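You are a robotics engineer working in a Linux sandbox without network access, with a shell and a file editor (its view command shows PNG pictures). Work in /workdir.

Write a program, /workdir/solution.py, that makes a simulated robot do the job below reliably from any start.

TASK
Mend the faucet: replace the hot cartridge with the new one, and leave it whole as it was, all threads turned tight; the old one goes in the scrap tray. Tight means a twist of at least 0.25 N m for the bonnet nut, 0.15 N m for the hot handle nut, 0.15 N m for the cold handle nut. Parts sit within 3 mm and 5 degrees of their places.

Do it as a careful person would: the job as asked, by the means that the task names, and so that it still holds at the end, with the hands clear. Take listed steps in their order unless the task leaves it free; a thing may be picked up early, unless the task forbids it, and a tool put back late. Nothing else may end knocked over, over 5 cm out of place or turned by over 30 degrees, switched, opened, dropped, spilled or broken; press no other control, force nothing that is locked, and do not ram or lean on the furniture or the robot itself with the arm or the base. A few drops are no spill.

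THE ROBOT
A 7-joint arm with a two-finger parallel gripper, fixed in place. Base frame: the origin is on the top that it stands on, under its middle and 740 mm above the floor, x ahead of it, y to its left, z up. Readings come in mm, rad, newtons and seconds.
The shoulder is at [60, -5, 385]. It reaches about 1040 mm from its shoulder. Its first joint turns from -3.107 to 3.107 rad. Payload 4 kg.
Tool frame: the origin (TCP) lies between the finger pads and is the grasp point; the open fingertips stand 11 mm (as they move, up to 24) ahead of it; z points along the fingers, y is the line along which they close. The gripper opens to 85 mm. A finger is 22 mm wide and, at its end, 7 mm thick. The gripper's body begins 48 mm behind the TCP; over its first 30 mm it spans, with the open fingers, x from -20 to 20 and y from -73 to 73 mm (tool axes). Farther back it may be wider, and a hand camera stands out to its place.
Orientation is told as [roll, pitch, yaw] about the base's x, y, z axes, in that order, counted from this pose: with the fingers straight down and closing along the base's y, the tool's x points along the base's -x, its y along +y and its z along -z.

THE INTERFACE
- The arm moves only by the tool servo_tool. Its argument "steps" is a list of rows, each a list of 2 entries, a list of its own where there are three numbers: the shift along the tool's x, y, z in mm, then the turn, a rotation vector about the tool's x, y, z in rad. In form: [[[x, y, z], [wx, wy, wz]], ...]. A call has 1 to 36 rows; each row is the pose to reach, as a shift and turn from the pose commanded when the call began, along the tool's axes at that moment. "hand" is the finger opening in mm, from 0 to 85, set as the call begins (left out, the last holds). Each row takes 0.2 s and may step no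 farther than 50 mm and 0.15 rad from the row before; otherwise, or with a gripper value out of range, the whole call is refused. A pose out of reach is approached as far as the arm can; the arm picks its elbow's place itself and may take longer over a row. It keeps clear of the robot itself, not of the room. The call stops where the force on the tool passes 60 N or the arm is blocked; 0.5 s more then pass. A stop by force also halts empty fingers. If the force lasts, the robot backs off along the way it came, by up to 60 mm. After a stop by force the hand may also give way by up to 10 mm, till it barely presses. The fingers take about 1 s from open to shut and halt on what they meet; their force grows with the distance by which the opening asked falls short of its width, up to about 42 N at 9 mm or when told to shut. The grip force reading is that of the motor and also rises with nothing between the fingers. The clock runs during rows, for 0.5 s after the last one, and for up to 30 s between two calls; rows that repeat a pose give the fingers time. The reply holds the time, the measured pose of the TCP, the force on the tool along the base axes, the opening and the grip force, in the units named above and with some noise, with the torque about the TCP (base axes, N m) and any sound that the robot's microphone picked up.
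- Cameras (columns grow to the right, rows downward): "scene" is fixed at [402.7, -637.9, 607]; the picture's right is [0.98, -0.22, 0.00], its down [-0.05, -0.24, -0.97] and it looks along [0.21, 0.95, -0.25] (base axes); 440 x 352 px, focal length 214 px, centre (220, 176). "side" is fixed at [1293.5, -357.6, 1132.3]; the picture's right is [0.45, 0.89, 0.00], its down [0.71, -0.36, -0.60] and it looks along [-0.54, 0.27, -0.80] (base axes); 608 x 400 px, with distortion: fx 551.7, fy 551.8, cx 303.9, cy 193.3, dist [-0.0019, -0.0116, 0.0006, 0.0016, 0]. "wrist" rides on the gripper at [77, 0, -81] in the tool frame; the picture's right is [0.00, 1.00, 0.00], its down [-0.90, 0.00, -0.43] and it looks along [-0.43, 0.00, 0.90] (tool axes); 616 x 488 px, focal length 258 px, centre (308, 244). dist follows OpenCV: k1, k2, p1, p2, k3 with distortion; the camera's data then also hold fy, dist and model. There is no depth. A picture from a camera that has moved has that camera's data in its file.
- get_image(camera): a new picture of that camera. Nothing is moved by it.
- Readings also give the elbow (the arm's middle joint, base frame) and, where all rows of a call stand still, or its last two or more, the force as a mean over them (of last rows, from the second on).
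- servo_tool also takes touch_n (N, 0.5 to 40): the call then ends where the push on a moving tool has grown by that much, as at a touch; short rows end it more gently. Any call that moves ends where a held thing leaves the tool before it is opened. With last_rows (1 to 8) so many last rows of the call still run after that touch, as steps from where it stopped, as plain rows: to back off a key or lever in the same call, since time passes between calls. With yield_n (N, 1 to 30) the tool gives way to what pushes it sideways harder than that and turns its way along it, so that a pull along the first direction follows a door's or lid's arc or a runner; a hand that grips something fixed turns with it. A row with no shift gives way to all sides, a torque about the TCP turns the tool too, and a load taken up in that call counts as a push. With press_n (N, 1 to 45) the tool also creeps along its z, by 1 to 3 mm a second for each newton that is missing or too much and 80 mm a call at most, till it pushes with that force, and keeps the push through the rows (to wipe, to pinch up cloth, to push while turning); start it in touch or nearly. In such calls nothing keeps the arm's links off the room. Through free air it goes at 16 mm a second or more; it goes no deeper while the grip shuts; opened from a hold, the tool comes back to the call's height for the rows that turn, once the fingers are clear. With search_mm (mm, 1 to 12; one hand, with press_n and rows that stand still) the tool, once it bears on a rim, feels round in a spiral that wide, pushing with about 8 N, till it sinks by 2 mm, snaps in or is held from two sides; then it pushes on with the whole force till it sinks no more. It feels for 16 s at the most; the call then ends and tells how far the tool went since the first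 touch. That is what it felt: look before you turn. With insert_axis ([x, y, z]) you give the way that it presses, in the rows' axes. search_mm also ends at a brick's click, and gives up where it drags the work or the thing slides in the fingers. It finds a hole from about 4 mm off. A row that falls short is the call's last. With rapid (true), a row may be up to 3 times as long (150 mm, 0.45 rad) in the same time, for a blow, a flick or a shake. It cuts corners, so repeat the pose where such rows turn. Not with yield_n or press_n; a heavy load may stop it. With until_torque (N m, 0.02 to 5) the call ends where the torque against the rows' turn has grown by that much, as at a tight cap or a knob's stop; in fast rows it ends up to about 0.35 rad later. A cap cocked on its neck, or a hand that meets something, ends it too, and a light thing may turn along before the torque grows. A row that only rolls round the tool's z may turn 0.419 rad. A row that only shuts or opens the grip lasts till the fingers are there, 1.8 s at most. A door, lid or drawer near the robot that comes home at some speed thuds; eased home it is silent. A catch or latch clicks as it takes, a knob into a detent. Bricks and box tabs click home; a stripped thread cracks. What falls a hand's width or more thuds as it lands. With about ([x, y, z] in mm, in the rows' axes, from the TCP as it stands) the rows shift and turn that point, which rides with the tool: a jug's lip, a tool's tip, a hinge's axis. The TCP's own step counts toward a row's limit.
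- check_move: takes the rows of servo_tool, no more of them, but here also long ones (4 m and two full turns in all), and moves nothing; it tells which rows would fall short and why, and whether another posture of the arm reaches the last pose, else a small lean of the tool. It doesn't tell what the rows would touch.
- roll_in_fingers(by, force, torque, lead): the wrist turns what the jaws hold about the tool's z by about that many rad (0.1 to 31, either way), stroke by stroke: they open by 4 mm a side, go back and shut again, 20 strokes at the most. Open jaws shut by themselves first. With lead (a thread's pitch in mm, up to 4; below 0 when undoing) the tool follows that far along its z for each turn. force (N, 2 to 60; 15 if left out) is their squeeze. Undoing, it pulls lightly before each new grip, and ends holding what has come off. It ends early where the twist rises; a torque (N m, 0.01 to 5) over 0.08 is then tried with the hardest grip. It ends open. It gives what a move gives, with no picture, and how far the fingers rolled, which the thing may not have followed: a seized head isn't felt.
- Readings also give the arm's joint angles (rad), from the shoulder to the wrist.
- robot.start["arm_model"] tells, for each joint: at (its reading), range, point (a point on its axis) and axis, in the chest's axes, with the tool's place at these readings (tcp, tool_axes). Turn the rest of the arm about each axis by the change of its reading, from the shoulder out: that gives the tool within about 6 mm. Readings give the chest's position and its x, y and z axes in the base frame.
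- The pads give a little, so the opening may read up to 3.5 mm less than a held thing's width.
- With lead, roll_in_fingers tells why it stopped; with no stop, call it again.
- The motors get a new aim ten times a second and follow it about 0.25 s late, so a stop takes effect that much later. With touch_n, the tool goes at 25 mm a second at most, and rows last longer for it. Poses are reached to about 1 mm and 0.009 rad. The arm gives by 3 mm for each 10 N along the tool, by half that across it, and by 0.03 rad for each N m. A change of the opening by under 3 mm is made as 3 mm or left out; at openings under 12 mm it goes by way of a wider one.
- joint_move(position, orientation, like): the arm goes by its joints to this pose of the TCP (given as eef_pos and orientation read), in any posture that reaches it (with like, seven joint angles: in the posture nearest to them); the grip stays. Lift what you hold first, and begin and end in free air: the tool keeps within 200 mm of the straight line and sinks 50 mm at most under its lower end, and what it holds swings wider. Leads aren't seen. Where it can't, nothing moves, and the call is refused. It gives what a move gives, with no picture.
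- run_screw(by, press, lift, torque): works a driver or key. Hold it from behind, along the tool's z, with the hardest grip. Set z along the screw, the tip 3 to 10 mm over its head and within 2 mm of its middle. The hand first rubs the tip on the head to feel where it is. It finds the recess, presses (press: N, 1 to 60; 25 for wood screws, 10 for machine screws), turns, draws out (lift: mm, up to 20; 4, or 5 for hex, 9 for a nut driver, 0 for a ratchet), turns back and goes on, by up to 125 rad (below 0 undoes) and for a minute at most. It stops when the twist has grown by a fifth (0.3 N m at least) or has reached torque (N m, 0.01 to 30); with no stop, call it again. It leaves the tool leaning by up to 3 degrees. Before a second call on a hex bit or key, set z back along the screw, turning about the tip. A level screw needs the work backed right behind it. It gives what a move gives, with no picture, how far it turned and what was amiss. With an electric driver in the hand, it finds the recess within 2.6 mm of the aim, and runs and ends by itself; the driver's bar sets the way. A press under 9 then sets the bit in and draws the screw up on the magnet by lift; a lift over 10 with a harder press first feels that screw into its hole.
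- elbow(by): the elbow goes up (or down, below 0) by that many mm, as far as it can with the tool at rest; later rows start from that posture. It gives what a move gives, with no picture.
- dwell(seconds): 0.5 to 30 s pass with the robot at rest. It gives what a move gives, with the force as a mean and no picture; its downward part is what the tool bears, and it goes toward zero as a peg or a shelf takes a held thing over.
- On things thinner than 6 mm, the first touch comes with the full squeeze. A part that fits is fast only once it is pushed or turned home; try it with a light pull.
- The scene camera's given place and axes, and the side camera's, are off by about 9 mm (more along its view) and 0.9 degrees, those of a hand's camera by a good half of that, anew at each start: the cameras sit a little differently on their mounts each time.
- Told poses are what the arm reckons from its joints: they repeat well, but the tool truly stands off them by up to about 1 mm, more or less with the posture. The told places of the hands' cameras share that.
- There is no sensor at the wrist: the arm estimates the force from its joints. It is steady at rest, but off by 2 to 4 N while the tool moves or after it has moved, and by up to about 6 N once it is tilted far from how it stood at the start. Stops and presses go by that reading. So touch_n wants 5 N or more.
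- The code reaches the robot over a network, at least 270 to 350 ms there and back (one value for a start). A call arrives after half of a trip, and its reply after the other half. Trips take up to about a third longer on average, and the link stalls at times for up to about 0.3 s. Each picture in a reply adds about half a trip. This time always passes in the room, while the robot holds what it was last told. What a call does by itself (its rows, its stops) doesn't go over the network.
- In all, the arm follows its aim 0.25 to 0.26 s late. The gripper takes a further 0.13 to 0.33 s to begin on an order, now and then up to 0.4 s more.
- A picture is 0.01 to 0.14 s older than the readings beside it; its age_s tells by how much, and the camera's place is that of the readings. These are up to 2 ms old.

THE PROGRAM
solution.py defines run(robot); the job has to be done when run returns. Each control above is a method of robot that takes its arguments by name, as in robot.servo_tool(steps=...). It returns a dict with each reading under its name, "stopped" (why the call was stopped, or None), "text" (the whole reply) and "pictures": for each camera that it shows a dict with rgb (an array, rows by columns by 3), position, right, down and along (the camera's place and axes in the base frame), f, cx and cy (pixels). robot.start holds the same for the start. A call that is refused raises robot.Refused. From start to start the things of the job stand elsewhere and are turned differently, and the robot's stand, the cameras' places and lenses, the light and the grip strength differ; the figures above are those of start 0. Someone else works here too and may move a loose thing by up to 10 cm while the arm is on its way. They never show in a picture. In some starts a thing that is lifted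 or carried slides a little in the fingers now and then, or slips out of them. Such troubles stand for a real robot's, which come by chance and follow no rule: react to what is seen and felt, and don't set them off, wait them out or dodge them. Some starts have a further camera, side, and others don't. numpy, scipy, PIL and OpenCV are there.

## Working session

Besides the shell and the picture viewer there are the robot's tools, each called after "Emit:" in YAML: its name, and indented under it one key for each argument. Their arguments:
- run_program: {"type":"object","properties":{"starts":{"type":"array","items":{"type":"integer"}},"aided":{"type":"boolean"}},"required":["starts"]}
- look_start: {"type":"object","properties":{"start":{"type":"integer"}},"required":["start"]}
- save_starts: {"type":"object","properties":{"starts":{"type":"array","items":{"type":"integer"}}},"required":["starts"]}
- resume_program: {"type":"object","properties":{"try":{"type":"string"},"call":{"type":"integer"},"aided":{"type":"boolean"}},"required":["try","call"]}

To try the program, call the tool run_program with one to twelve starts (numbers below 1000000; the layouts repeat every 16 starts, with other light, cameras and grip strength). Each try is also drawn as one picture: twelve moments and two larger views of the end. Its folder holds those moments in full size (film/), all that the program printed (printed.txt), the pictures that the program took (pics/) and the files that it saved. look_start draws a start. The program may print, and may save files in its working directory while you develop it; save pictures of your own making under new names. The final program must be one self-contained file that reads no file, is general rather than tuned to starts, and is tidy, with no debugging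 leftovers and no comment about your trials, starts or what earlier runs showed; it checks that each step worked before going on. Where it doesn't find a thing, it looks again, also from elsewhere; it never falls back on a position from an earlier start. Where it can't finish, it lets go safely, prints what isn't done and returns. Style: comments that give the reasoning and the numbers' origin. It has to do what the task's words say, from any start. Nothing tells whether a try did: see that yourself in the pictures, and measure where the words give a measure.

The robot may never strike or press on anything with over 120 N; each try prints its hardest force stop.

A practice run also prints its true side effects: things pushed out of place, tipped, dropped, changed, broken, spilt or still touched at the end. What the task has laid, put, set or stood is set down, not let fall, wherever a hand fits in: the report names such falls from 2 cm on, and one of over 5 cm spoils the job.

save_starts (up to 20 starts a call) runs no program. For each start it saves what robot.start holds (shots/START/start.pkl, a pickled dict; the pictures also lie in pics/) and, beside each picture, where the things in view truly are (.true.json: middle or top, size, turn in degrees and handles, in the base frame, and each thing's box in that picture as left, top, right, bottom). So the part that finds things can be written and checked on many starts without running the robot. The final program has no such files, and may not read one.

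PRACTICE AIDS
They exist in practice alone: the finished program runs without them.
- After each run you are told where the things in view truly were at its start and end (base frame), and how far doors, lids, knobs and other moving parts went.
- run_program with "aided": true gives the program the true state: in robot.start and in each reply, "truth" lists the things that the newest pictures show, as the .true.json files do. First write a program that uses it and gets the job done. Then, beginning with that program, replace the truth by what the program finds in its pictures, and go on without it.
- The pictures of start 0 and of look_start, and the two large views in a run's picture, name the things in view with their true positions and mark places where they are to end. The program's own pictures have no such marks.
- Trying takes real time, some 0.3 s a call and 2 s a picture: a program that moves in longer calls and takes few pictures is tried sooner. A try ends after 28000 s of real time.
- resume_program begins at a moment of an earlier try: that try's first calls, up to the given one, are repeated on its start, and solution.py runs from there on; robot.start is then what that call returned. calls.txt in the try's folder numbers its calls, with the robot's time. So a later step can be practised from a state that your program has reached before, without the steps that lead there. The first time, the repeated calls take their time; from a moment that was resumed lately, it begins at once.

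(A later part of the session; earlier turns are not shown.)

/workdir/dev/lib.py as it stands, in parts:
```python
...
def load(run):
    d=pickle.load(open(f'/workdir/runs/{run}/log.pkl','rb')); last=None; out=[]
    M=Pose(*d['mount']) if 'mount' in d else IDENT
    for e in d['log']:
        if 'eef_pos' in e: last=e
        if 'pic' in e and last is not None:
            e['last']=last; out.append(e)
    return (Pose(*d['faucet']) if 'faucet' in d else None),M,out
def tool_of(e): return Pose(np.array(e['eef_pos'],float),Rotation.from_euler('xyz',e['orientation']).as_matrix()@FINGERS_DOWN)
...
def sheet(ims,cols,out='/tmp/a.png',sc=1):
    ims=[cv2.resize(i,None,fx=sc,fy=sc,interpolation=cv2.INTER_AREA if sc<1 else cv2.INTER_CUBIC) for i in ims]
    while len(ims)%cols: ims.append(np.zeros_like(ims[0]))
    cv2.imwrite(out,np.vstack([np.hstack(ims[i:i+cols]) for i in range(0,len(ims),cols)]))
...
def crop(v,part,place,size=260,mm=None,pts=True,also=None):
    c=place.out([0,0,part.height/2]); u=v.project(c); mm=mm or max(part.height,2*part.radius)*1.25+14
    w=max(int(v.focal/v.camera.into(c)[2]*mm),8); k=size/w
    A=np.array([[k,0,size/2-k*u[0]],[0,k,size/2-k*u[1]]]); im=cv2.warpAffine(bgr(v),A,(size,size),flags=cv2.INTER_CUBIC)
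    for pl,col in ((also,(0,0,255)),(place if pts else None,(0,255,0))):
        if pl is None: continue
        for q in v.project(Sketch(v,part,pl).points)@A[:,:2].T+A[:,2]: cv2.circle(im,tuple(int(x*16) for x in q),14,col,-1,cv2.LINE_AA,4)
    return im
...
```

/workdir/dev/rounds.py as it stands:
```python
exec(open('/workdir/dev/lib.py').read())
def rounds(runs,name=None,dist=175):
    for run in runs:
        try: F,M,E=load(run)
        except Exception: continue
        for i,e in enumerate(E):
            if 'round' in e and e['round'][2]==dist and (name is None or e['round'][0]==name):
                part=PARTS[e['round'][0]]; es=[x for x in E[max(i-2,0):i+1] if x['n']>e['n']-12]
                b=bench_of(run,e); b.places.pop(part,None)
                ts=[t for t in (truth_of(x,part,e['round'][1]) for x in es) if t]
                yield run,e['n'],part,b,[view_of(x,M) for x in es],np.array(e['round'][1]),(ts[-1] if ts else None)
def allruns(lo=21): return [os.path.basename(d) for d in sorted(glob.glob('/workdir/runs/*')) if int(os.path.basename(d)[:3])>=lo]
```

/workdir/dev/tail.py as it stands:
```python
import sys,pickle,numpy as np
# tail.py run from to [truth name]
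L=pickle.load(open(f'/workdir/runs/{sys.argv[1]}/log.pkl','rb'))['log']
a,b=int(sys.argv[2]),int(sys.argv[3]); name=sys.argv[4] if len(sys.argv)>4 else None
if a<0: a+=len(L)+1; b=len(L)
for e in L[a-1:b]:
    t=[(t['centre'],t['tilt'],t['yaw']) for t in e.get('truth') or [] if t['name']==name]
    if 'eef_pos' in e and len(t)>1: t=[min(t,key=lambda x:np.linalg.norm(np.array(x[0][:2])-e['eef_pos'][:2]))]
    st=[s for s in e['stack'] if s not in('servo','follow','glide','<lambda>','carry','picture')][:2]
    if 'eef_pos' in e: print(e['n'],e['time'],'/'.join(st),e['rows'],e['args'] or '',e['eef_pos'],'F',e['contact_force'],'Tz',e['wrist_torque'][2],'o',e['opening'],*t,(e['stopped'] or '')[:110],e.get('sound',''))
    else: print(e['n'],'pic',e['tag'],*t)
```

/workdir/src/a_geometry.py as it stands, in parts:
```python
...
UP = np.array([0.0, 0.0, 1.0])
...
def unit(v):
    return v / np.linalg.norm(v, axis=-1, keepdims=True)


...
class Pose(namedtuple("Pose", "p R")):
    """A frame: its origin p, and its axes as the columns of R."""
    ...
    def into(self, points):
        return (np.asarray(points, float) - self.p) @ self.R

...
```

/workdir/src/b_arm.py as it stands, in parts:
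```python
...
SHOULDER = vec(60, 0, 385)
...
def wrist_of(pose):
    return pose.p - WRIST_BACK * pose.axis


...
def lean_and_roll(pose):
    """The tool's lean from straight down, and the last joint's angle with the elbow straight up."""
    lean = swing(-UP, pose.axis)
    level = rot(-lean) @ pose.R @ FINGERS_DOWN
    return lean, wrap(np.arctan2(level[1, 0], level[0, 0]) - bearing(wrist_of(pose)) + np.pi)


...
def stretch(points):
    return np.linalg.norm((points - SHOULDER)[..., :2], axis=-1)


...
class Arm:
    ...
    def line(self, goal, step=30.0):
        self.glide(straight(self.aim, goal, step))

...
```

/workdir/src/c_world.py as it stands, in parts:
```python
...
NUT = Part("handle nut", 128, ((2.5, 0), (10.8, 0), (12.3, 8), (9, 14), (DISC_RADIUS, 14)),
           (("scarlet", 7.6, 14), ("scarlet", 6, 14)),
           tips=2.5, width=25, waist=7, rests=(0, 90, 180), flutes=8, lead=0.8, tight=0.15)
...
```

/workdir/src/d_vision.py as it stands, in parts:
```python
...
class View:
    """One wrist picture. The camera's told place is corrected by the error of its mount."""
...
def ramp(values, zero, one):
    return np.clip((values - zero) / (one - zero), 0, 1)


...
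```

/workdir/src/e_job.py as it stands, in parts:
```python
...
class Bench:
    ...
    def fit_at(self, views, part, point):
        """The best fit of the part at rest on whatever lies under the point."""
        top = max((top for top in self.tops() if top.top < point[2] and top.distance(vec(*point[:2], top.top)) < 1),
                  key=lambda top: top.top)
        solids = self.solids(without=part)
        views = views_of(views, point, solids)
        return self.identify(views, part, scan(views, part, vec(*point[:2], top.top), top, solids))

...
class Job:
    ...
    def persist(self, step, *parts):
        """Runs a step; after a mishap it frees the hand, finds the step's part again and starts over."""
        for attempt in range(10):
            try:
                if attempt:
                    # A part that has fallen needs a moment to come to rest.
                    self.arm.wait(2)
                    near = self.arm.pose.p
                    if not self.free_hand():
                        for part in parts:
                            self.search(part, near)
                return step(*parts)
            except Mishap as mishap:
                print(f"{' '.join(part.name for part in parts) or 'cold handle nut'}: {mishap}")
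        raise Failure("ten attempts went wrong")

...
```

```bash
cd /workdir && cat > /tmp/f.py <<'E'
exec(open('/workdir/dev/rounds.py').read())
View.steel=property(lambda v: v.__dict__.setdefault('_st',ramp(v.warmth,0.8,0.55)) if '_st' not in v.__dict__ else v._st)
D=[r for r in rounds(allruns(),'handle nut')]
true=[r for r in D if r[6] and np.linalg.norm(r[6]['centre']-r[5])<15 and r[1] not in(405,429,453)]
false=[r for r in D if r[6] and np.linalg.norm(r[6]['centre']-r[5])>50][:9]
def test(P,show=False):
    out=[]; ims=[]
    for run,n,_,b,vs,pt,t in true+false:
        f=b.fit_at(vs,P,pt); 
        if f.place is None: out.append('-'); continue
        out.append(f"{t['tilt']}/{round(np.degrees(f.place.tilt))}:{f.score:.0f},{f.agreement:.2f},{np.linalg.norm(f.place.out(P.middle)-t['centre']):.0f}")
        if show and len(ims)<21: ims+=[crop(v,P,f.place,size=220,mm=40) for v in vs]
    print('  ',' '.join(out[:len(true)])); print('   F',' '.join(out[len(true):]))
    if show: sheet(ims,6)
red=(("scarlet", 7.6, 14), ("scarlet", 6, 14)); st=(("steel",5.5,0),("steel",9.5,0))
test(NUT)
for prof,fl,pa in ((((3.1,0),(11.8,0),(12.1,11.3),(9,14),(8.2,14)),8,red),(((3.1,0),(11.8,0),(12.1,11.3),(9,14),(8.2,14)),16,red),(((3.1,0),(11.8,0),(12.1,11.3),(9,14),(8.2,14)),16,red+st)):
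    print(prof,fl,len(pa)); test(replace(NUT,profile=prof,flutes=fl,paints=pa),True)
E
rm -f /tmp/a.png; python3 /tmp/f.py
```

```text
   90/90:110,0.39,2 0/0:363,0.53,0 0/0:201,0.43,1 180/180:81,0.33,2 180/180:87,0.34,2 180/180:129,0.44,2 90/180:37,0.23,7 90/180:53,0.27,6
   F 90/90:3,0.18,141 90/90:-27,0.13,327 90/90:-8,0.22,176 90/0:28,0.19,220 90/180:1,0.15,203 90/180:1,0.15,158 90/180:-40,0.07,248 90/90:43,0.26,400 90/180:-1,0.15,193
((3.1, 0), (11.8, 0), (12.1, 11.3), (9, 14), (8.2, 14)) 8 2
   90/90:121,0.40,1 0/0:333,0.46,0 0/0:194,0.40,2 180/180:126,0.41,2 180/180:129,0.41,2 180/180:179,0.52,2 90/90:137,0.40,3 90/90:130,0.39,2
   F 90/90:-2,0.16,140 90/90:-13,0.11,321 90/180:-7,0.13,173 90/0:27,0.19,219 90/180:3,0.16,202 90/90:8,0.29,191 90/180:-45,0.05,247 90/90:70,0.32,401 90/180:-5,0.13,198
((3.1, 0), (11.8, 0), (12.1, 11.3), (9, 14), (8.2, 14)) 16 2
   90/90:162,0.39,2 0/0:292,0.37,0 0/0:162,0.32,2 180/180:121,0.37,2 180/180:128,0.38,2 180/180:179,0.47,2 90/90:196,0.41,3 90/90:189,0.40,2
   F 90/180:-28,0.06,139 90/180:-18,0.05,322 90/180:-10,0.12,173 90/90:21,0.16,221 90/180:5,0.16,202 90/90:5,0.17,159 90/180:-55,0.05,247 90/90:66,0.28,401 90/90:-4,0.14,184
((3.1, 0), (11.8, 0), (12.1, 11.3), (9, 14), (8.2, 14)) 16 4
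   90/90:158,0.39,2 0/0:292,0.37,0 0/0:162,0.32,2 180/180:191,0.37,2 180/180:199,0.38,2 180/180:236,0.47,2 90/90:198,0.41,3 90/90:195,0.39,2
   F 90/90:-52,0.11,140 90/180:56,0.05,322 90/90:-33,0.16,182 90/0:8,0.16,219 90/180:-43,0.16,203 90/90:10,0.27,172 90/180:-63,0.04,283 90/90:129,0.28,401 90/180:-26,0.09,201
```

View /tmp/a.png

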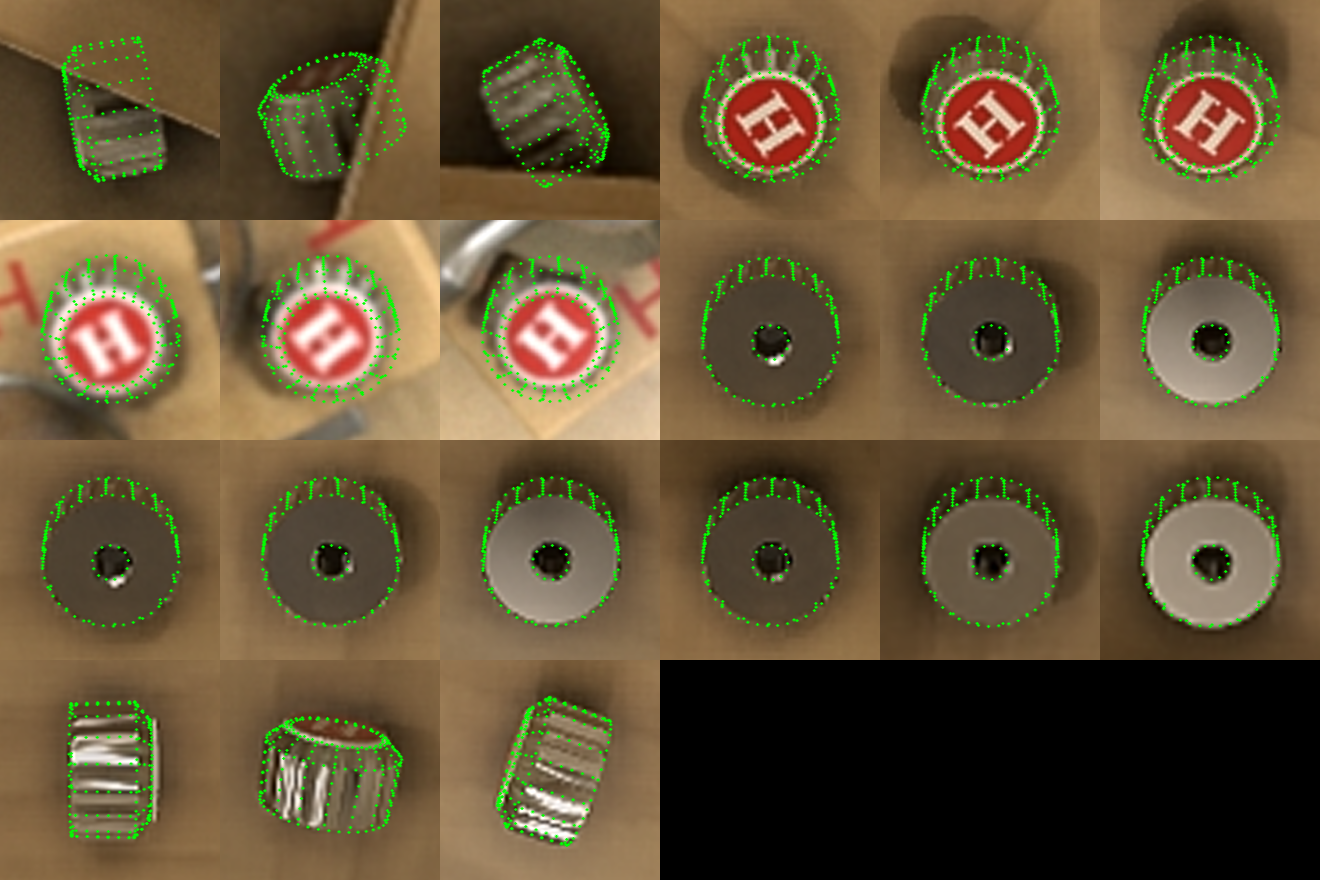

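```bash
cd /workdir && python3 dev/tail.py 028_start20 96 112 'cross handle' | cut -c1-170;  python3 dev/tail.py 028_start20 352 446 'cross handle' | grep -v "pic\|wait" | cut -c1-190; python3 - <<'E'
import pickle
L=pickle.load(open('/workdir/runs/028_start20/log.pkl','rb'))['log']
for e in L[395:425]:
    if 'elbow' in e: print(e['n'],e['joint angles'],e['elbow'],e['orientation'])
E
```

```text
96 pic  ([384.0, -157.0, 7.0], 0, -81.0) ([537.0, -169.0, 121.0], 0, 135.0)
97 235.7 travel/look_from 18  [370.0, -177.7, 92.7] F [0.7, -2.7, 1.2] Tz 0.04 o 19.9 ([384.0, -157.0, 7.0], 0, -81.0)  
98 pic  ([384.0, -157.0, 7.0], 0, -81.0) ([537.0, -169.0, 121.0], 0, 135.0)
99 240.3 travel/look_from 16  [362.5, -147.2, 91.6] F [-0.7, -1.3, 1.1] Tz -0.03 o 19.9 ([384.0, -157.0, 7.0], 0, -81.0)  
100 pic  ([384.0, -157.0, 7.0], 0, -81.0) ([537.0, -169.0, 121.0], 0, 135.0)
101 244.9 travel/look_from 16  [390.6, -134.7, 92.5] F [-0.7, -0.8, 0.6] Tz 0.01 o 19.9 ([384.0, -157.0, 7.0], 0, -81.0)  
102 pic  ([384.0, -157.0, 7.0], 0, -81.0) ([537.0, -169.0, 121.0], 0, 135.0)
103 248.5 grip/hover 1 {'hand': 72.0} [390.7, -134.7, 92.5] F [-0.7, -0.9, 0.6] Tz 0.01 o 72.4 ([384.0, -157.0, 7.0], 0, -81.0)  
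104 254.2 travel/hover 22  [635.5, -281.4, 192.2] F [-0.7, -1.0, 1.0] Tz 0.04 o 72.4 ([537.0, -169.0, 121.0], 0, 135.0)  
105 256.4 travel/hover 7  [679.5, -311.9, 142.7] F [0.6, -0.8, -0.2] Tz 0.01 o 72.4 ([537.0, -169.0, 121.0], 0, 135.0)  
106 257.6 line/settle 2  [679.8, -312.0, 138.8] F [0.7, -1.3, 0.8] Tz 0.07 o 72.4 ([537.0, -169.0, 121.0], 0, 135.0)  
107 260.6 feel/go_round 11 {'touch_n': 8} [679.7, -312.0, 98.8] F [-0.4, -1.2, 0.9] Tz 0.09 o 72.4 ([537.0, -169.0, 121.0], 0, 135.0)  
108 262.9 grip/close_on 1 {'hand': 0.0} [679.8, -312.0, 99.2] F [-0.4, -1.1, 1.1] Tz 0.11 o 46.4 ([537.0, -169.0, 121.0], 0, 135.0)  
109 264.2 shove/lift_off 2  [679.0, -312.0, 102.9] F [0.5, -0.5, -1.1] Tz 0.05 o 46.4 ([537.0, -169.0, 121.0], 0, 135.0)  
110 265.4 shove/lift_off 2  [679.2, -312.1, 107.1] F [0.0, -0.4, -0.5] Tz 0.04 o 46.4 ([537.0, -169.0, 121.0], 0, 135.0)  
111 266.7 shove/lift_off 2  [680.3, -312.1, 110.6] F [0.9, -0.9, -0.9] Tz 0.04 o 46.4 ([537.0, -169.0, 121.0], 0, 135.0)  
112 267.9 shove/lift_off 2  [679.4, -311.9, 115.2] F [0.2, -0.9, -0.3] Tz 0.03 o 46.4 ([537.0, -169.0, 121.0], 0, 135.0)  
352 915.0 grip/hover 1 {'hand': 55.0} [679.5, -311.4, 143.2] F [0.0, -1.3, -0.1] Tz -0.1 o 55.7 ([537.0, -169.0, 121.0], 0, 135.0)  
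353 920.9 travel/hover 22  [410.9, -179.1, 208.9] F [-1.1, -0.8, 1.4] Tz 0.05 o 55.7 ([384.0, -157.0, 7.0], 0, -81.0)  
354 924.1 travel/hover 12  [379.6, -163.3, 48.3] F [-0.3, -1.3, -0.2] Tz -0.05 o 55.7 ([384.0, -157.0, 7.0], 0, -81.0)  
356 926.0 line/settle 2  [379.9, -162.2, 44.9] F [-0.4, -0.5, 0.7] Tz -0.02 o 55.7 ([384.0, -157.0, 7.0], 0, -81.0)  
357 928.0 feel/go_round 6 {'touch_n': 8} [380.6, -162.9, 25.8] F [0.0, -1.3, 0.8] Tz 0.01 o 55.7 ([384.0, -157.0, 7.0], 0, -81.0)  
358 930.1 grip/close_on 1 {'hand': 0.0} [380.4, -163.0, 25.9] F [0.0, -1.3, 1.1] Tz 0.03 o 46.7 ([384.0, -157.0, 7.0], 0, -81.0)  
360 934.4 grip/free_hand 1 {'hand': 66.7} [380.4, -163.0, 25.8] F [-0.2, -1.3, 0.9] Tz 0.02 o 67.3 ([384.0, -157.0, 7.0], 0, -81.0)  
361 936.4 line/back_off 6  [380.6, -162.9, 70.7] F [-0.2, -1.2, 1.2] Tz -0.01 o 67.3 ([384.0, -157.0, 7.0], 0, -81.0)  
362 939.5 travel/look_from 11  [386.5, -155.7, 194.7] F [-2.3, -1.4, 0.4] Tz -0.01 o 67.3 ([384.0, -157.0, 7.0], 0, -81.0)  
364 944.1 travel/look_from 16  [389.6, -167.7, 194.3] F [0.2, 0.8, 0.5] Tz -0.04 o 67.3 ([384.0, -157.0, 7.0], 0, -81.0)  
366 948.7 travel/look_from 16  [377.3, -173.2, 194.4] F [0.5, 0.4, 1.3] Tz 0.07 o 67.3 ([384.0, -157.0, 7.0], 0, -81.0)  
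368 955.1 travel/look_from 10  [390.3, -134.9, 91.9] F [-0.2, -1.8, 1.6] Tz 0.09 o 67.3 ([384.0, -157.0, 7.0], 0, -81.0)  
370 959.7 travel/look_from 16  [361.7, -147.6, 91.9] F [-0.9, -0.7, 0.3] Tz -0.09 o 67.3 ([384.0, -157.0, 7.0], 0, -81.0)  
372 964.3 travel/look_from 16  [368.8, -177.6, 92.3] F [0.2, -0.1, 0.2] Tz 0.09 o 67.3 ([384.0, -157.0, 7.0], 0, -81.0)  
374 967.5 grip/hover 1 {'hand': 55.0} [368.8, -177.7, 92.4] F [0.2, -0.1, 0.1] Tz 0.08 o 55.3 ([384.0, -157.0, 7.0], 0, -81.0)  
375 969.8 travel/hover 7  [380.2, -163.2, 49.2] F [-0.3, -0.8, -1.1] Tz -0.01 o 55.3 ([384.0, -157.0, 7.0], 0, -81.0)  
377 971.7 line/settle 2  [380.2, -162.6, 45.1] F [0.4, -2.7, -0.1] Tz 0.0 o 55.3 ([384.0, -157.0, 7.0], 0, -81.0)  
378 973.7 feel/go_round 6 {'touch_n': 8} [380.4, -161.8, 26.2] F [0.3, -2.4, 0.8] Tz 0.12 o 55.3 ([384.0, -157.0, 7.0], 0, -81.0)  
379 975.9 grip/close_on 1 {'hand': 0.0} [380.6, -162.0, 26.6] F [0.2, -2.3, 0.7] Tz 0.11 o 40.9 ([379.0, -155.0, 7.0], 0, -77.0)  
381 980.1 grip/free_hand 1 {'hand': 60.9} [380.6, -162.0, 26.6] F [0.2, -2.3, 0.7] Tz 0.11 o 60.8 ([379.0, -156.0, 7.0], 0, -77.0)  
382 982.1 line/back_off 6  [380.3, -162.4, 71.0] F [-1.3, -0.7, 0.2] Tz 0.01 o 60.8 ([379.0, -156.0, 7.0], 0, -77.0)  
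383 985.2 travel/look_from 11  [385.9, -153.6, 194.8] F [-0.1, -1.3, -0.6] Tz -0.02 o 60.8 ([379.0, -156.0, 7.0], 0, -77.0)  
385 989.8 travel/look_from 16  [389.9, -166.1, 194.1] F [-0.7, -0.1, 0.8] Tz 0.1 o 60.8 ([379.0, -156.0, 7.0], 0, -77.0)  
387 994.4 travel/look_from 16  [377.9, -171.5, 194.3] F [0.6, -1.6, 0.6] Tz -0.04 o 60.8 ([379.0, -156.0, 7.0], 0, -77.0)  
389 1000.5 travel/look_from 10  [384.5, -133.8, 92.4] F [-0.5, -1.0, 0.9] Tz 0.18 o 60.8 ([379.0, -156.0, 7.0], 0, -77.0)  
391 1005.2 travel/look_from 16  [355.9, -146.7, 92.4] F [-0.4, -1.9, 0.0] Tz 0.09 o 60.8 ([379.0, -156.0, 7.0], 0, -77.0)  
393 1009.7 travel/look_from 16  [364.2, -176.9, 91.9] F [-0.1, -0.4, 0.1] Tz 0.11 o 60.8 ([379.0, -156.0, 7.0], 0, -77.0)  
395 1012.7 grip/hover 1 {'hand': 55.0} [364.2, -176.8, 91.9] F [0.0, -0.5, 0.1] Tz 0.11 o 54.7 ([379.0, -156.0, 7.0], 0, -77.0)  
396 1014.9 travel/hover 7  [378.5, -157.5, 48.6] F [-1.0, 0.0, 1.3] Tz 0.11 o 54.7 ([379.0, -156.0, 7.0], 0, -77.0)  
398 1016.8 line/settle 2  [379.0, -156.5, 45.2] F [-0.9, -0.8, 1.0] Tz 0.07 o 54.7 ([379.0, -156.0, 7.0], 0, -77.0)  
399 1018.9 feel/go_round 6 {'touch_n': 8} [379.2, -156.3, 26.0] F [-1.0, -0.6, 0.8] Tz 0.04 o 54.7 ([379.0, -156.0, 7.0], 0, -77.0)  
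400 1020.7 grip/close_on 1 {'hand': 0.0} [379.3, -156.5, 26.3] F [-1.2, -0.8, 1.5] Tz 0.04 o 31.2 ([379.0, -155.0, 7.0], 0, -76.0)  
402 1026.5 lift_off/take 11  [374.2, -165.0, 89.2] F [-0.6, -0.7, -1.9] Tz -0.04 o 31.2 ([375.0, -164.0, 70.0], 0, -76.0)  
403 1030.8 travel/put_on 22  [385.8, -150.8, 193.6] F [-0.6, -1.8, 0.0] Tz 0.07 o 31.2 ([386.0, -150.0, 174.0], 0, -75.0) stopped in row 8: the arm was blocked (upper arm on something outsid
404 1033.0 travel/put_on 7  [374.1, -164.8, 141.3] F [-0.2, -1.1, 0.6] Tz 0.01 o 31.2 ([374.0, -164.0, 122.0], 0, -77.0)  
406 1041.0 lift_off/free_hand 10  [376.4, -157.6, 200.3] F [-1.1, -2.7, 0.3] Tz -0.02 o 31.2 ([377.0, -157.0, 181.0], 1, -76.0) stopped in row 10: the arm was blocked (upper arm on something
407 1042.6 lift_off/free_hand 4  [374.0, -165.6, 178.9] F [-0.1, -1.7, -0.3] Tz -0.01 o 31.2 ([374.0, -165.0, 159.0], 0, -76.0)  
409 1049.6 lift_off/free_hand 10  [375.4, -156.7, 197.7] F [-0.5, -1.6, -0.2] Tz 0.08 o 31.2 ([376.0, -156.0, 178.0], 1, -75.0) stopped in row 6: the arm was blocked (upper arm on something 
410 1051.0 lift_off/free_hand 3  [374.0, -164.7, 181.8] F [-1.2, -1.7, 0.1] Tz 0.06 o 31.2 ([374.0, -164.0, 162.0], 0, -77.0)  
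412 1057.9 lift_off/free_hand 10  [376.0, -156.1, 200.6] F [-1.7, -1.7, 0.2] Tz 0.05 o 31.2 ([376.0, -155.0, 181.0], 1, -76.0) stopped in row 6: the arm was blocked (upper arm on something o
413 1059.4 lift_off/free_hand 3  [373.5, -166.1, 184.9] F [-0.4, 0.0, -0.4] Tz 0.09 o 31.2 ([374.0, -165.0, 166.0], 0, -76.0)  
415 1066.2 lift_off/free_hand 10  [376.3, -157.0, 204.7] F [-0.2, -2.2, 1.4] Tz 0.1 o 31.2 ([376.0, -156.0, 185.0], 1, -76.0) stopped in row 6: the arm was blocked (upper arm on something ou
416 1067.6 lift_off/free_hand 3  [374.4, -165.1, 188.4] F [-0.2, -0.7, -0.6] Tz 0.07 o 31.2 ([375.0, -164.0, 169.0], 0, -76.0)  
418 1074.4 lift_off/free_hand 10  [377.2, -154.8, 207.7] F [-0.5, -2.1, -0.9] Tz 0.02 o 31.2 ([377.0, -154.0, 190.0], 6, -75.0) stopped in row 6: the arm was blocked (upper arm on something 
419 1076.0 lift_off/free_hand 4  [373.7, -166.0, 190.1] F [-0.7, 0.0, 0.8] Tz 0.05 o 31.2 ([374.0, -165.0, 172.0], 5, -77.0)  
421 1083.7 lift_off/free_hand 10  [376.2, -156.2, 213.3] F [1.1, -2.0, -0.5] Tz 0.01 o 31.2 ([376.0, -155.0, 195.0], 6, -75.0) stopped in row 7: the arm was blocked (upper arm on something o
422 1085.3 lift_off/free_hand 4  [374.1, -165.3, 193.2] F [0.3, -1.2, -0.6] Tz 0.11 o 31.2 ([374.0, -164.0, 176.0], 5, -76.0)  
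424 1092.8 lift_off/free_hand 10  [373.8, -164.9, 257.0] F [-0.5, -1.4, 0.2] Tz -0.09 o 31.2 ([374.0, -164.0, 239.0], 5, -76.0)  
425 1097.0 travel/set_down 15  [379.7, -201.2, 66.2] F [-0.7, -1.1, -0.9] Tz 0.06 o 31.2 ([380.0, -200.0, 48.0], 5, -137.0)  
426 1098.3 line/settle 2  [379.2, -201.5, 60.9] F [0.1, -1.0, 0.3] Tz 0.04 o 31.2 ([380.0, -200.0, 43.0], 5, -137.0)  
427 1103.2 feel/set_down 22 {'touch_n': 6.0} [379.9, -201.4, 25.5] F [0.1, -0.7, 1.5] Tz 0.06 o 31.2 ([380.0, -200.0, 8.0], 5, -137.0) stopped in row 20: the force on the tool changed by as 
428 1104.8 grip/let_go 1 {'hand': 55.0} [379.9, -201.5, 25.4] F [0.1, -1.3, 0.9] Tz 0.06 o 54.7 ([380.0, -212.0, 8.0], 4, -137.0)  
429 1106.5 line/back_off 4  [379.6, -201.4, 48.7] F [0.9, -2.0, 0.8] Tz -0.12 o 54.7 ([380.0, -212.0, 7.0], 0, -137.0)  
430 1107.6 grip/hover 1 {'hand': 55.0} [379.5, -201.3, 48.4] F [0.9, -1.9, 0.8] Tz -0.1 o 54.7 ([380.0, -212.0, 7.0], 0, -137.0)  
431 1109.4 travel/hover 5  [380.6, -201.2, 49.7] F [0.0, -1.5, 0.6] Tz -0.02 o 54.7 ([380.0, -212.0, 7.0], 0, -137.0)  
433 1111.1 grip/hover 1 {'hand': 55.0} [380.6, -201.3, 49.6] F [0.0, -1.5, 0.6] Tz -0.02 o 54.7 ([380.0, -212.0, 7.0], 0, -137.0)  
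434 1112.9 travel/hover 5  [379.1, -213.5, 49.6] F [0.2, -0.6, -0.5] Tz 0.08 o 54.7 ([380.0, -212.0, 7.0], 0, -137.0)  
436 1114.8 line/settle 2  [380.5, -212.4, 45.1] F [-0.6, -1.1, -0.7] Tz 0.11 o 54.7 ([380.0, -212.0, 7.0], 0, -137.0)  
437 1116.0 line/settle 2  [380.5, -212.5, 45.3] F [-0.5, -1.1, -0.7] Tz 0.11 o 54.7 ([380.0, -212.0, 7.0], 0, -137.0)  
438 1118.0 feel/go_round 6 {'touch_n': 8} [379.8, -213.6, 25.7] F [-0.8, -1.3, 1.4] Tz 0.04 o 54.7 ([380.0, -212.0, 7.0], 0, -137.0)  
439 1119.9 grip/close_on 1 {'hand': 0.0} [379.8, -213.6, 26.0] F [-0.9, -0.9, 1.8] Tz 0.04 o 31.2 ([380.0, -212.0, 7.0], 0, -138.0)  
441 1125.1 lift_off/take 10  [379.6, -213.0, 88.6] F [0.0, -0.4, -1.2] Tz 0.07 o 31.2 ([380.0, -212.0, 70.0], 0, -138.0)  
442 1130.1 travel/put_on 22  [502.4, -262.8, 209.2] F [-1.1, 0.4, 0.8] Tz -0.05 o 0.0 ([537.0, -169.0, 121.0], 0, 135.0) stopped in row 16: the held thing left the tool; the commanded pose i
443 1131.7 grip/free_hand 1 {'hand': 20.0} [502.3, -262.8, 209.0] F [-1.1, 0.0, 0.2] Tz -0.04 o 19.9 ([537.0, -169.0, 121.0], 0, 135.0)  
444 1133.8 line/back_off 6  [501.9, -263.0, 254.4] F [-1.5, -2.9, -0.2] Tz 0.04 o 19.9 ([537.0, -169.0, 121.0], 0, 135.0)  
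445 1135.2 grip/stand_clear 1 {'hand': 39.9} [501.9, -262.9, 254.1] F [-1.5, -3.0, -0.3] Tz 0.05 o 40.1 ([537.0, -169.0, 121.0], 0, 135.0)  
446 1137.6 stand_clear/run 8  [502.2, -262.5, 339.9] F [-1.0, -1.0, 0.4] Tz 0.0 o 40.1 ([537.0, -169.0, 121.0], 0, 135.0)  
396 [-0.911, 0.967, -0.639, 2.152, 1.349, 0.527, 0.204] [265.8, -276.0, 626.9] [0.002, 0.0, -2.134]
398 [-0.904, 0.974, -0.632, 2.152, 1.367, 0.522, 0.202] [269.0, -276.1, 624.1] [0.002, 0.0, -2.117]
399 [-0.874, 1.016, -0.583, 2.147, 1.454, 0.49, 0.127] [283.1, -276.9, 609.9] [0.002, 0.0, -2.117]
400 [-0.874, 1.014, -0.583, 2.145, 1.452, 0.49, 0.127] [283.1, -276.9, 609.9] [0.002, 0.0, -2.117]
402 [-0.993, 0.88, -0.73, 2.154, 1.173, 0.59, 0.396] [230.1, -273.0, 657.1] [0.002, 0.0, -2.117]
403 [-1.134, 0.703, -1.016, 2.075, 0.822, 0.833, 0.672] [165.9, -245.9, 709.0] [0.0, 0.01, -2.091]
404 [-1.073, 0.773, -0.857, 2.135, 0.977, 0.693, 0.559] [191.9, -259.1, 689.1] [0.002, -0.002, -2.119]
405 [-1.075, 0.773, -0.857, 2.135, 0.976, 0.695, 0.559] [191.9, -259.1, 689.1] [0.003, -0.002, -2.119]
406 [-1.176, 0.688, -1.033, 2.075, 0.796, 0.852, 0.707] [153.0, -246.1, 712.9] [-0.009, 0.007, -2.103]
407 [-1.154, 0.714, -0.969, 2.105, 0.864, 0.784, 0.661] [161.9, -251.0, 706.0] [0.005, 0.004, -2.112]
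408 [-1.154, 0.712, -0.969, 2.105, 0.864, 0.784, 0.661] [161.8, -250.8, 707.0] [0.005, 0.004, -2.112]
409 [-1.175, 0.688, -1.023, 2.084, 0.794, 0.836, 0.717] [153.0, -246.0, 712.9] [-0.009, 0.014, -2.094]
410 [-1.152, 0.702, -0.965, 2.105, 0.846, 0.782, 0.668] [161.1, -247.9, 709.8] [0.005, 0.006, -2.119]
411 [-1.152, 0.702, -0.965, 2.105, 0.846, 0.782, 0.668] [161.1, -247.9, 709.8] [0.005, 0.004, -2.119]
412 [-1.175, 0.677, -1.021, 2.08, 0.777, 0.836, 0.726] [152.0, -243.1, 716.0] [-0.009, 0.014, -2.101]
413 [-1.154, 0.695, -0.965, 2.094, 0.829, 0.796, 0.688] [160.1, -246.0, 711.1] [0.0, 0.0, -2.117]
414 [-1.154, 0.695, -0.965, 2.094, 0.829, 0.796, 0.688] [160.1, -246.0, 711.1] [0.0, 0.0, -2.117]
415 [-1.173, 0.67, -1.021, 2.066, 0.756, 0.853, 0.745] [151.9, -240.1, 718.1] [-0.014, 0.012, -2.101]
416 [-1.154, 0.682, -0.965, 2.096, 0.815, 0.791, 0.702] [157.9, -242.0, 714.0] [0.003, 0.003, -2.113]
417 [-1.154, 0.682, -0.965, 2.096, 0.815, 0.791, 0.7] [157.9, -242.0, 714.0] [0.005, 0.003, -2.113]
418 [-1.175, 0.66, -1.023, 2.07, 0.745, 0.846, 0.761] [150.0, -236.9, 721.0] [-0.009, 0.015, -2.091]
419 [-1.152, 0.675, -0.96, 2.093, 0.801, 0.796, 0.71] [158.1, -240.1, 715.9] [0.002, 0.0, -2.119]
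420 [-1.152, 0.677, -0.96, 2.091, 0.801, 0.796, 0.71] [158.1, -240.1, 715.9] [0.002, 0.0, -2.119]
421 [-1.133, 0.6, -0.939, 2.063, 0.658, 0.819, 0.852] [152.0, -215.1, 735.0] [-0.01, 0.009, -2.087]
422 [-1.108, 0.627, -0.878, 2.091, 0.714, 0.752, 0.801] [161.0, -220.9, 729.0] [0.002, 0.004, -2.114]
423 [-1.108, 0.627, -0.878, 2.089, 0.714, 0.754, 0.801] [160.9, -219.7, 729.1] [0.002, 0.004, -2.114]
424 [-1.22, 0.515, -1.014, 2.007, 0.55, 0.92, 0.942] [121.9, -193.1, 753.9] [0.002, 0.004, -2.114]
425 [-0.75, 0.819, -0.269, 2.093, 0.7, 0.318, -0.131] [279.9, -213.1, 673.0] [0.007, -0.002, 3.121]
```

```bash
cd /workdir && cat > /tmp/f.py <<'E'
exec(open('/workdir/dev/rounds.py').read())
def swivel(e):
    w=wrist_of(tool_of(e)); d=unit(w-SHOULDER); el=np.array(e['elbow'])-SHOULDER; el=el-d*(el@d)
    up=unit(UP-d*d[2]); side=np.cross(d,up)
    return np.arctan2(el@side,el@up)
im=np.full((700,1400,3),255,np.uint8); rows=[]
for run in allruns(18):
    try: d=pickle.load(open(f'/workdir/runs/{run}/log.pkl','rb')); F=Pose(*d['faucet'])
    except Exception: continue
    for e in d['log']:
        if 'eef_pos' not in e: continue
        T=tool_of(e); lean,roll=lean_and_roll(T); st=stretch(wrist_of(T)); el=F.into(e['elbow'])
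        rows.append((roll,swivel(e),st,np.linalg.norm(lean),el[1],el[2],'blocked' in (e['stopped'] or '')))
R=np.array(rows)
for roll,s,st,l,y,z,bl in R:
    c=(0,0,255) if l>0.25 else (int(np.clip((st-240)/2,0,255)),int(255-np.clip((st-240)/2,0,255)),0)
    cv2.circle(im,(int(350+roll*110),int(350-s*200)),2,c,-1)
    cv2.circle(im,(int(900+y),int(1000-z)),5 if bl else 2,(0,0,255) if bl else (0,0,0),-1)
for k in range(-3,4): cv2.line(im,(350+k*110,0),(350+k*110,700),(180,)*3); cv2.line(im,(0,350-k*100),(700,350-k*100),(180,)*3)
cv2.rectangle(im,(1285,0),(1400,240),(255,0,0)); cv2.line(im,(900,0),(900,700),(180,)*3)
cv2.imwrite('/tmp/a.png',im)
E
rm -f /tmp/a.png; python3 /tmp/f.py
```

```text
(no output)
```

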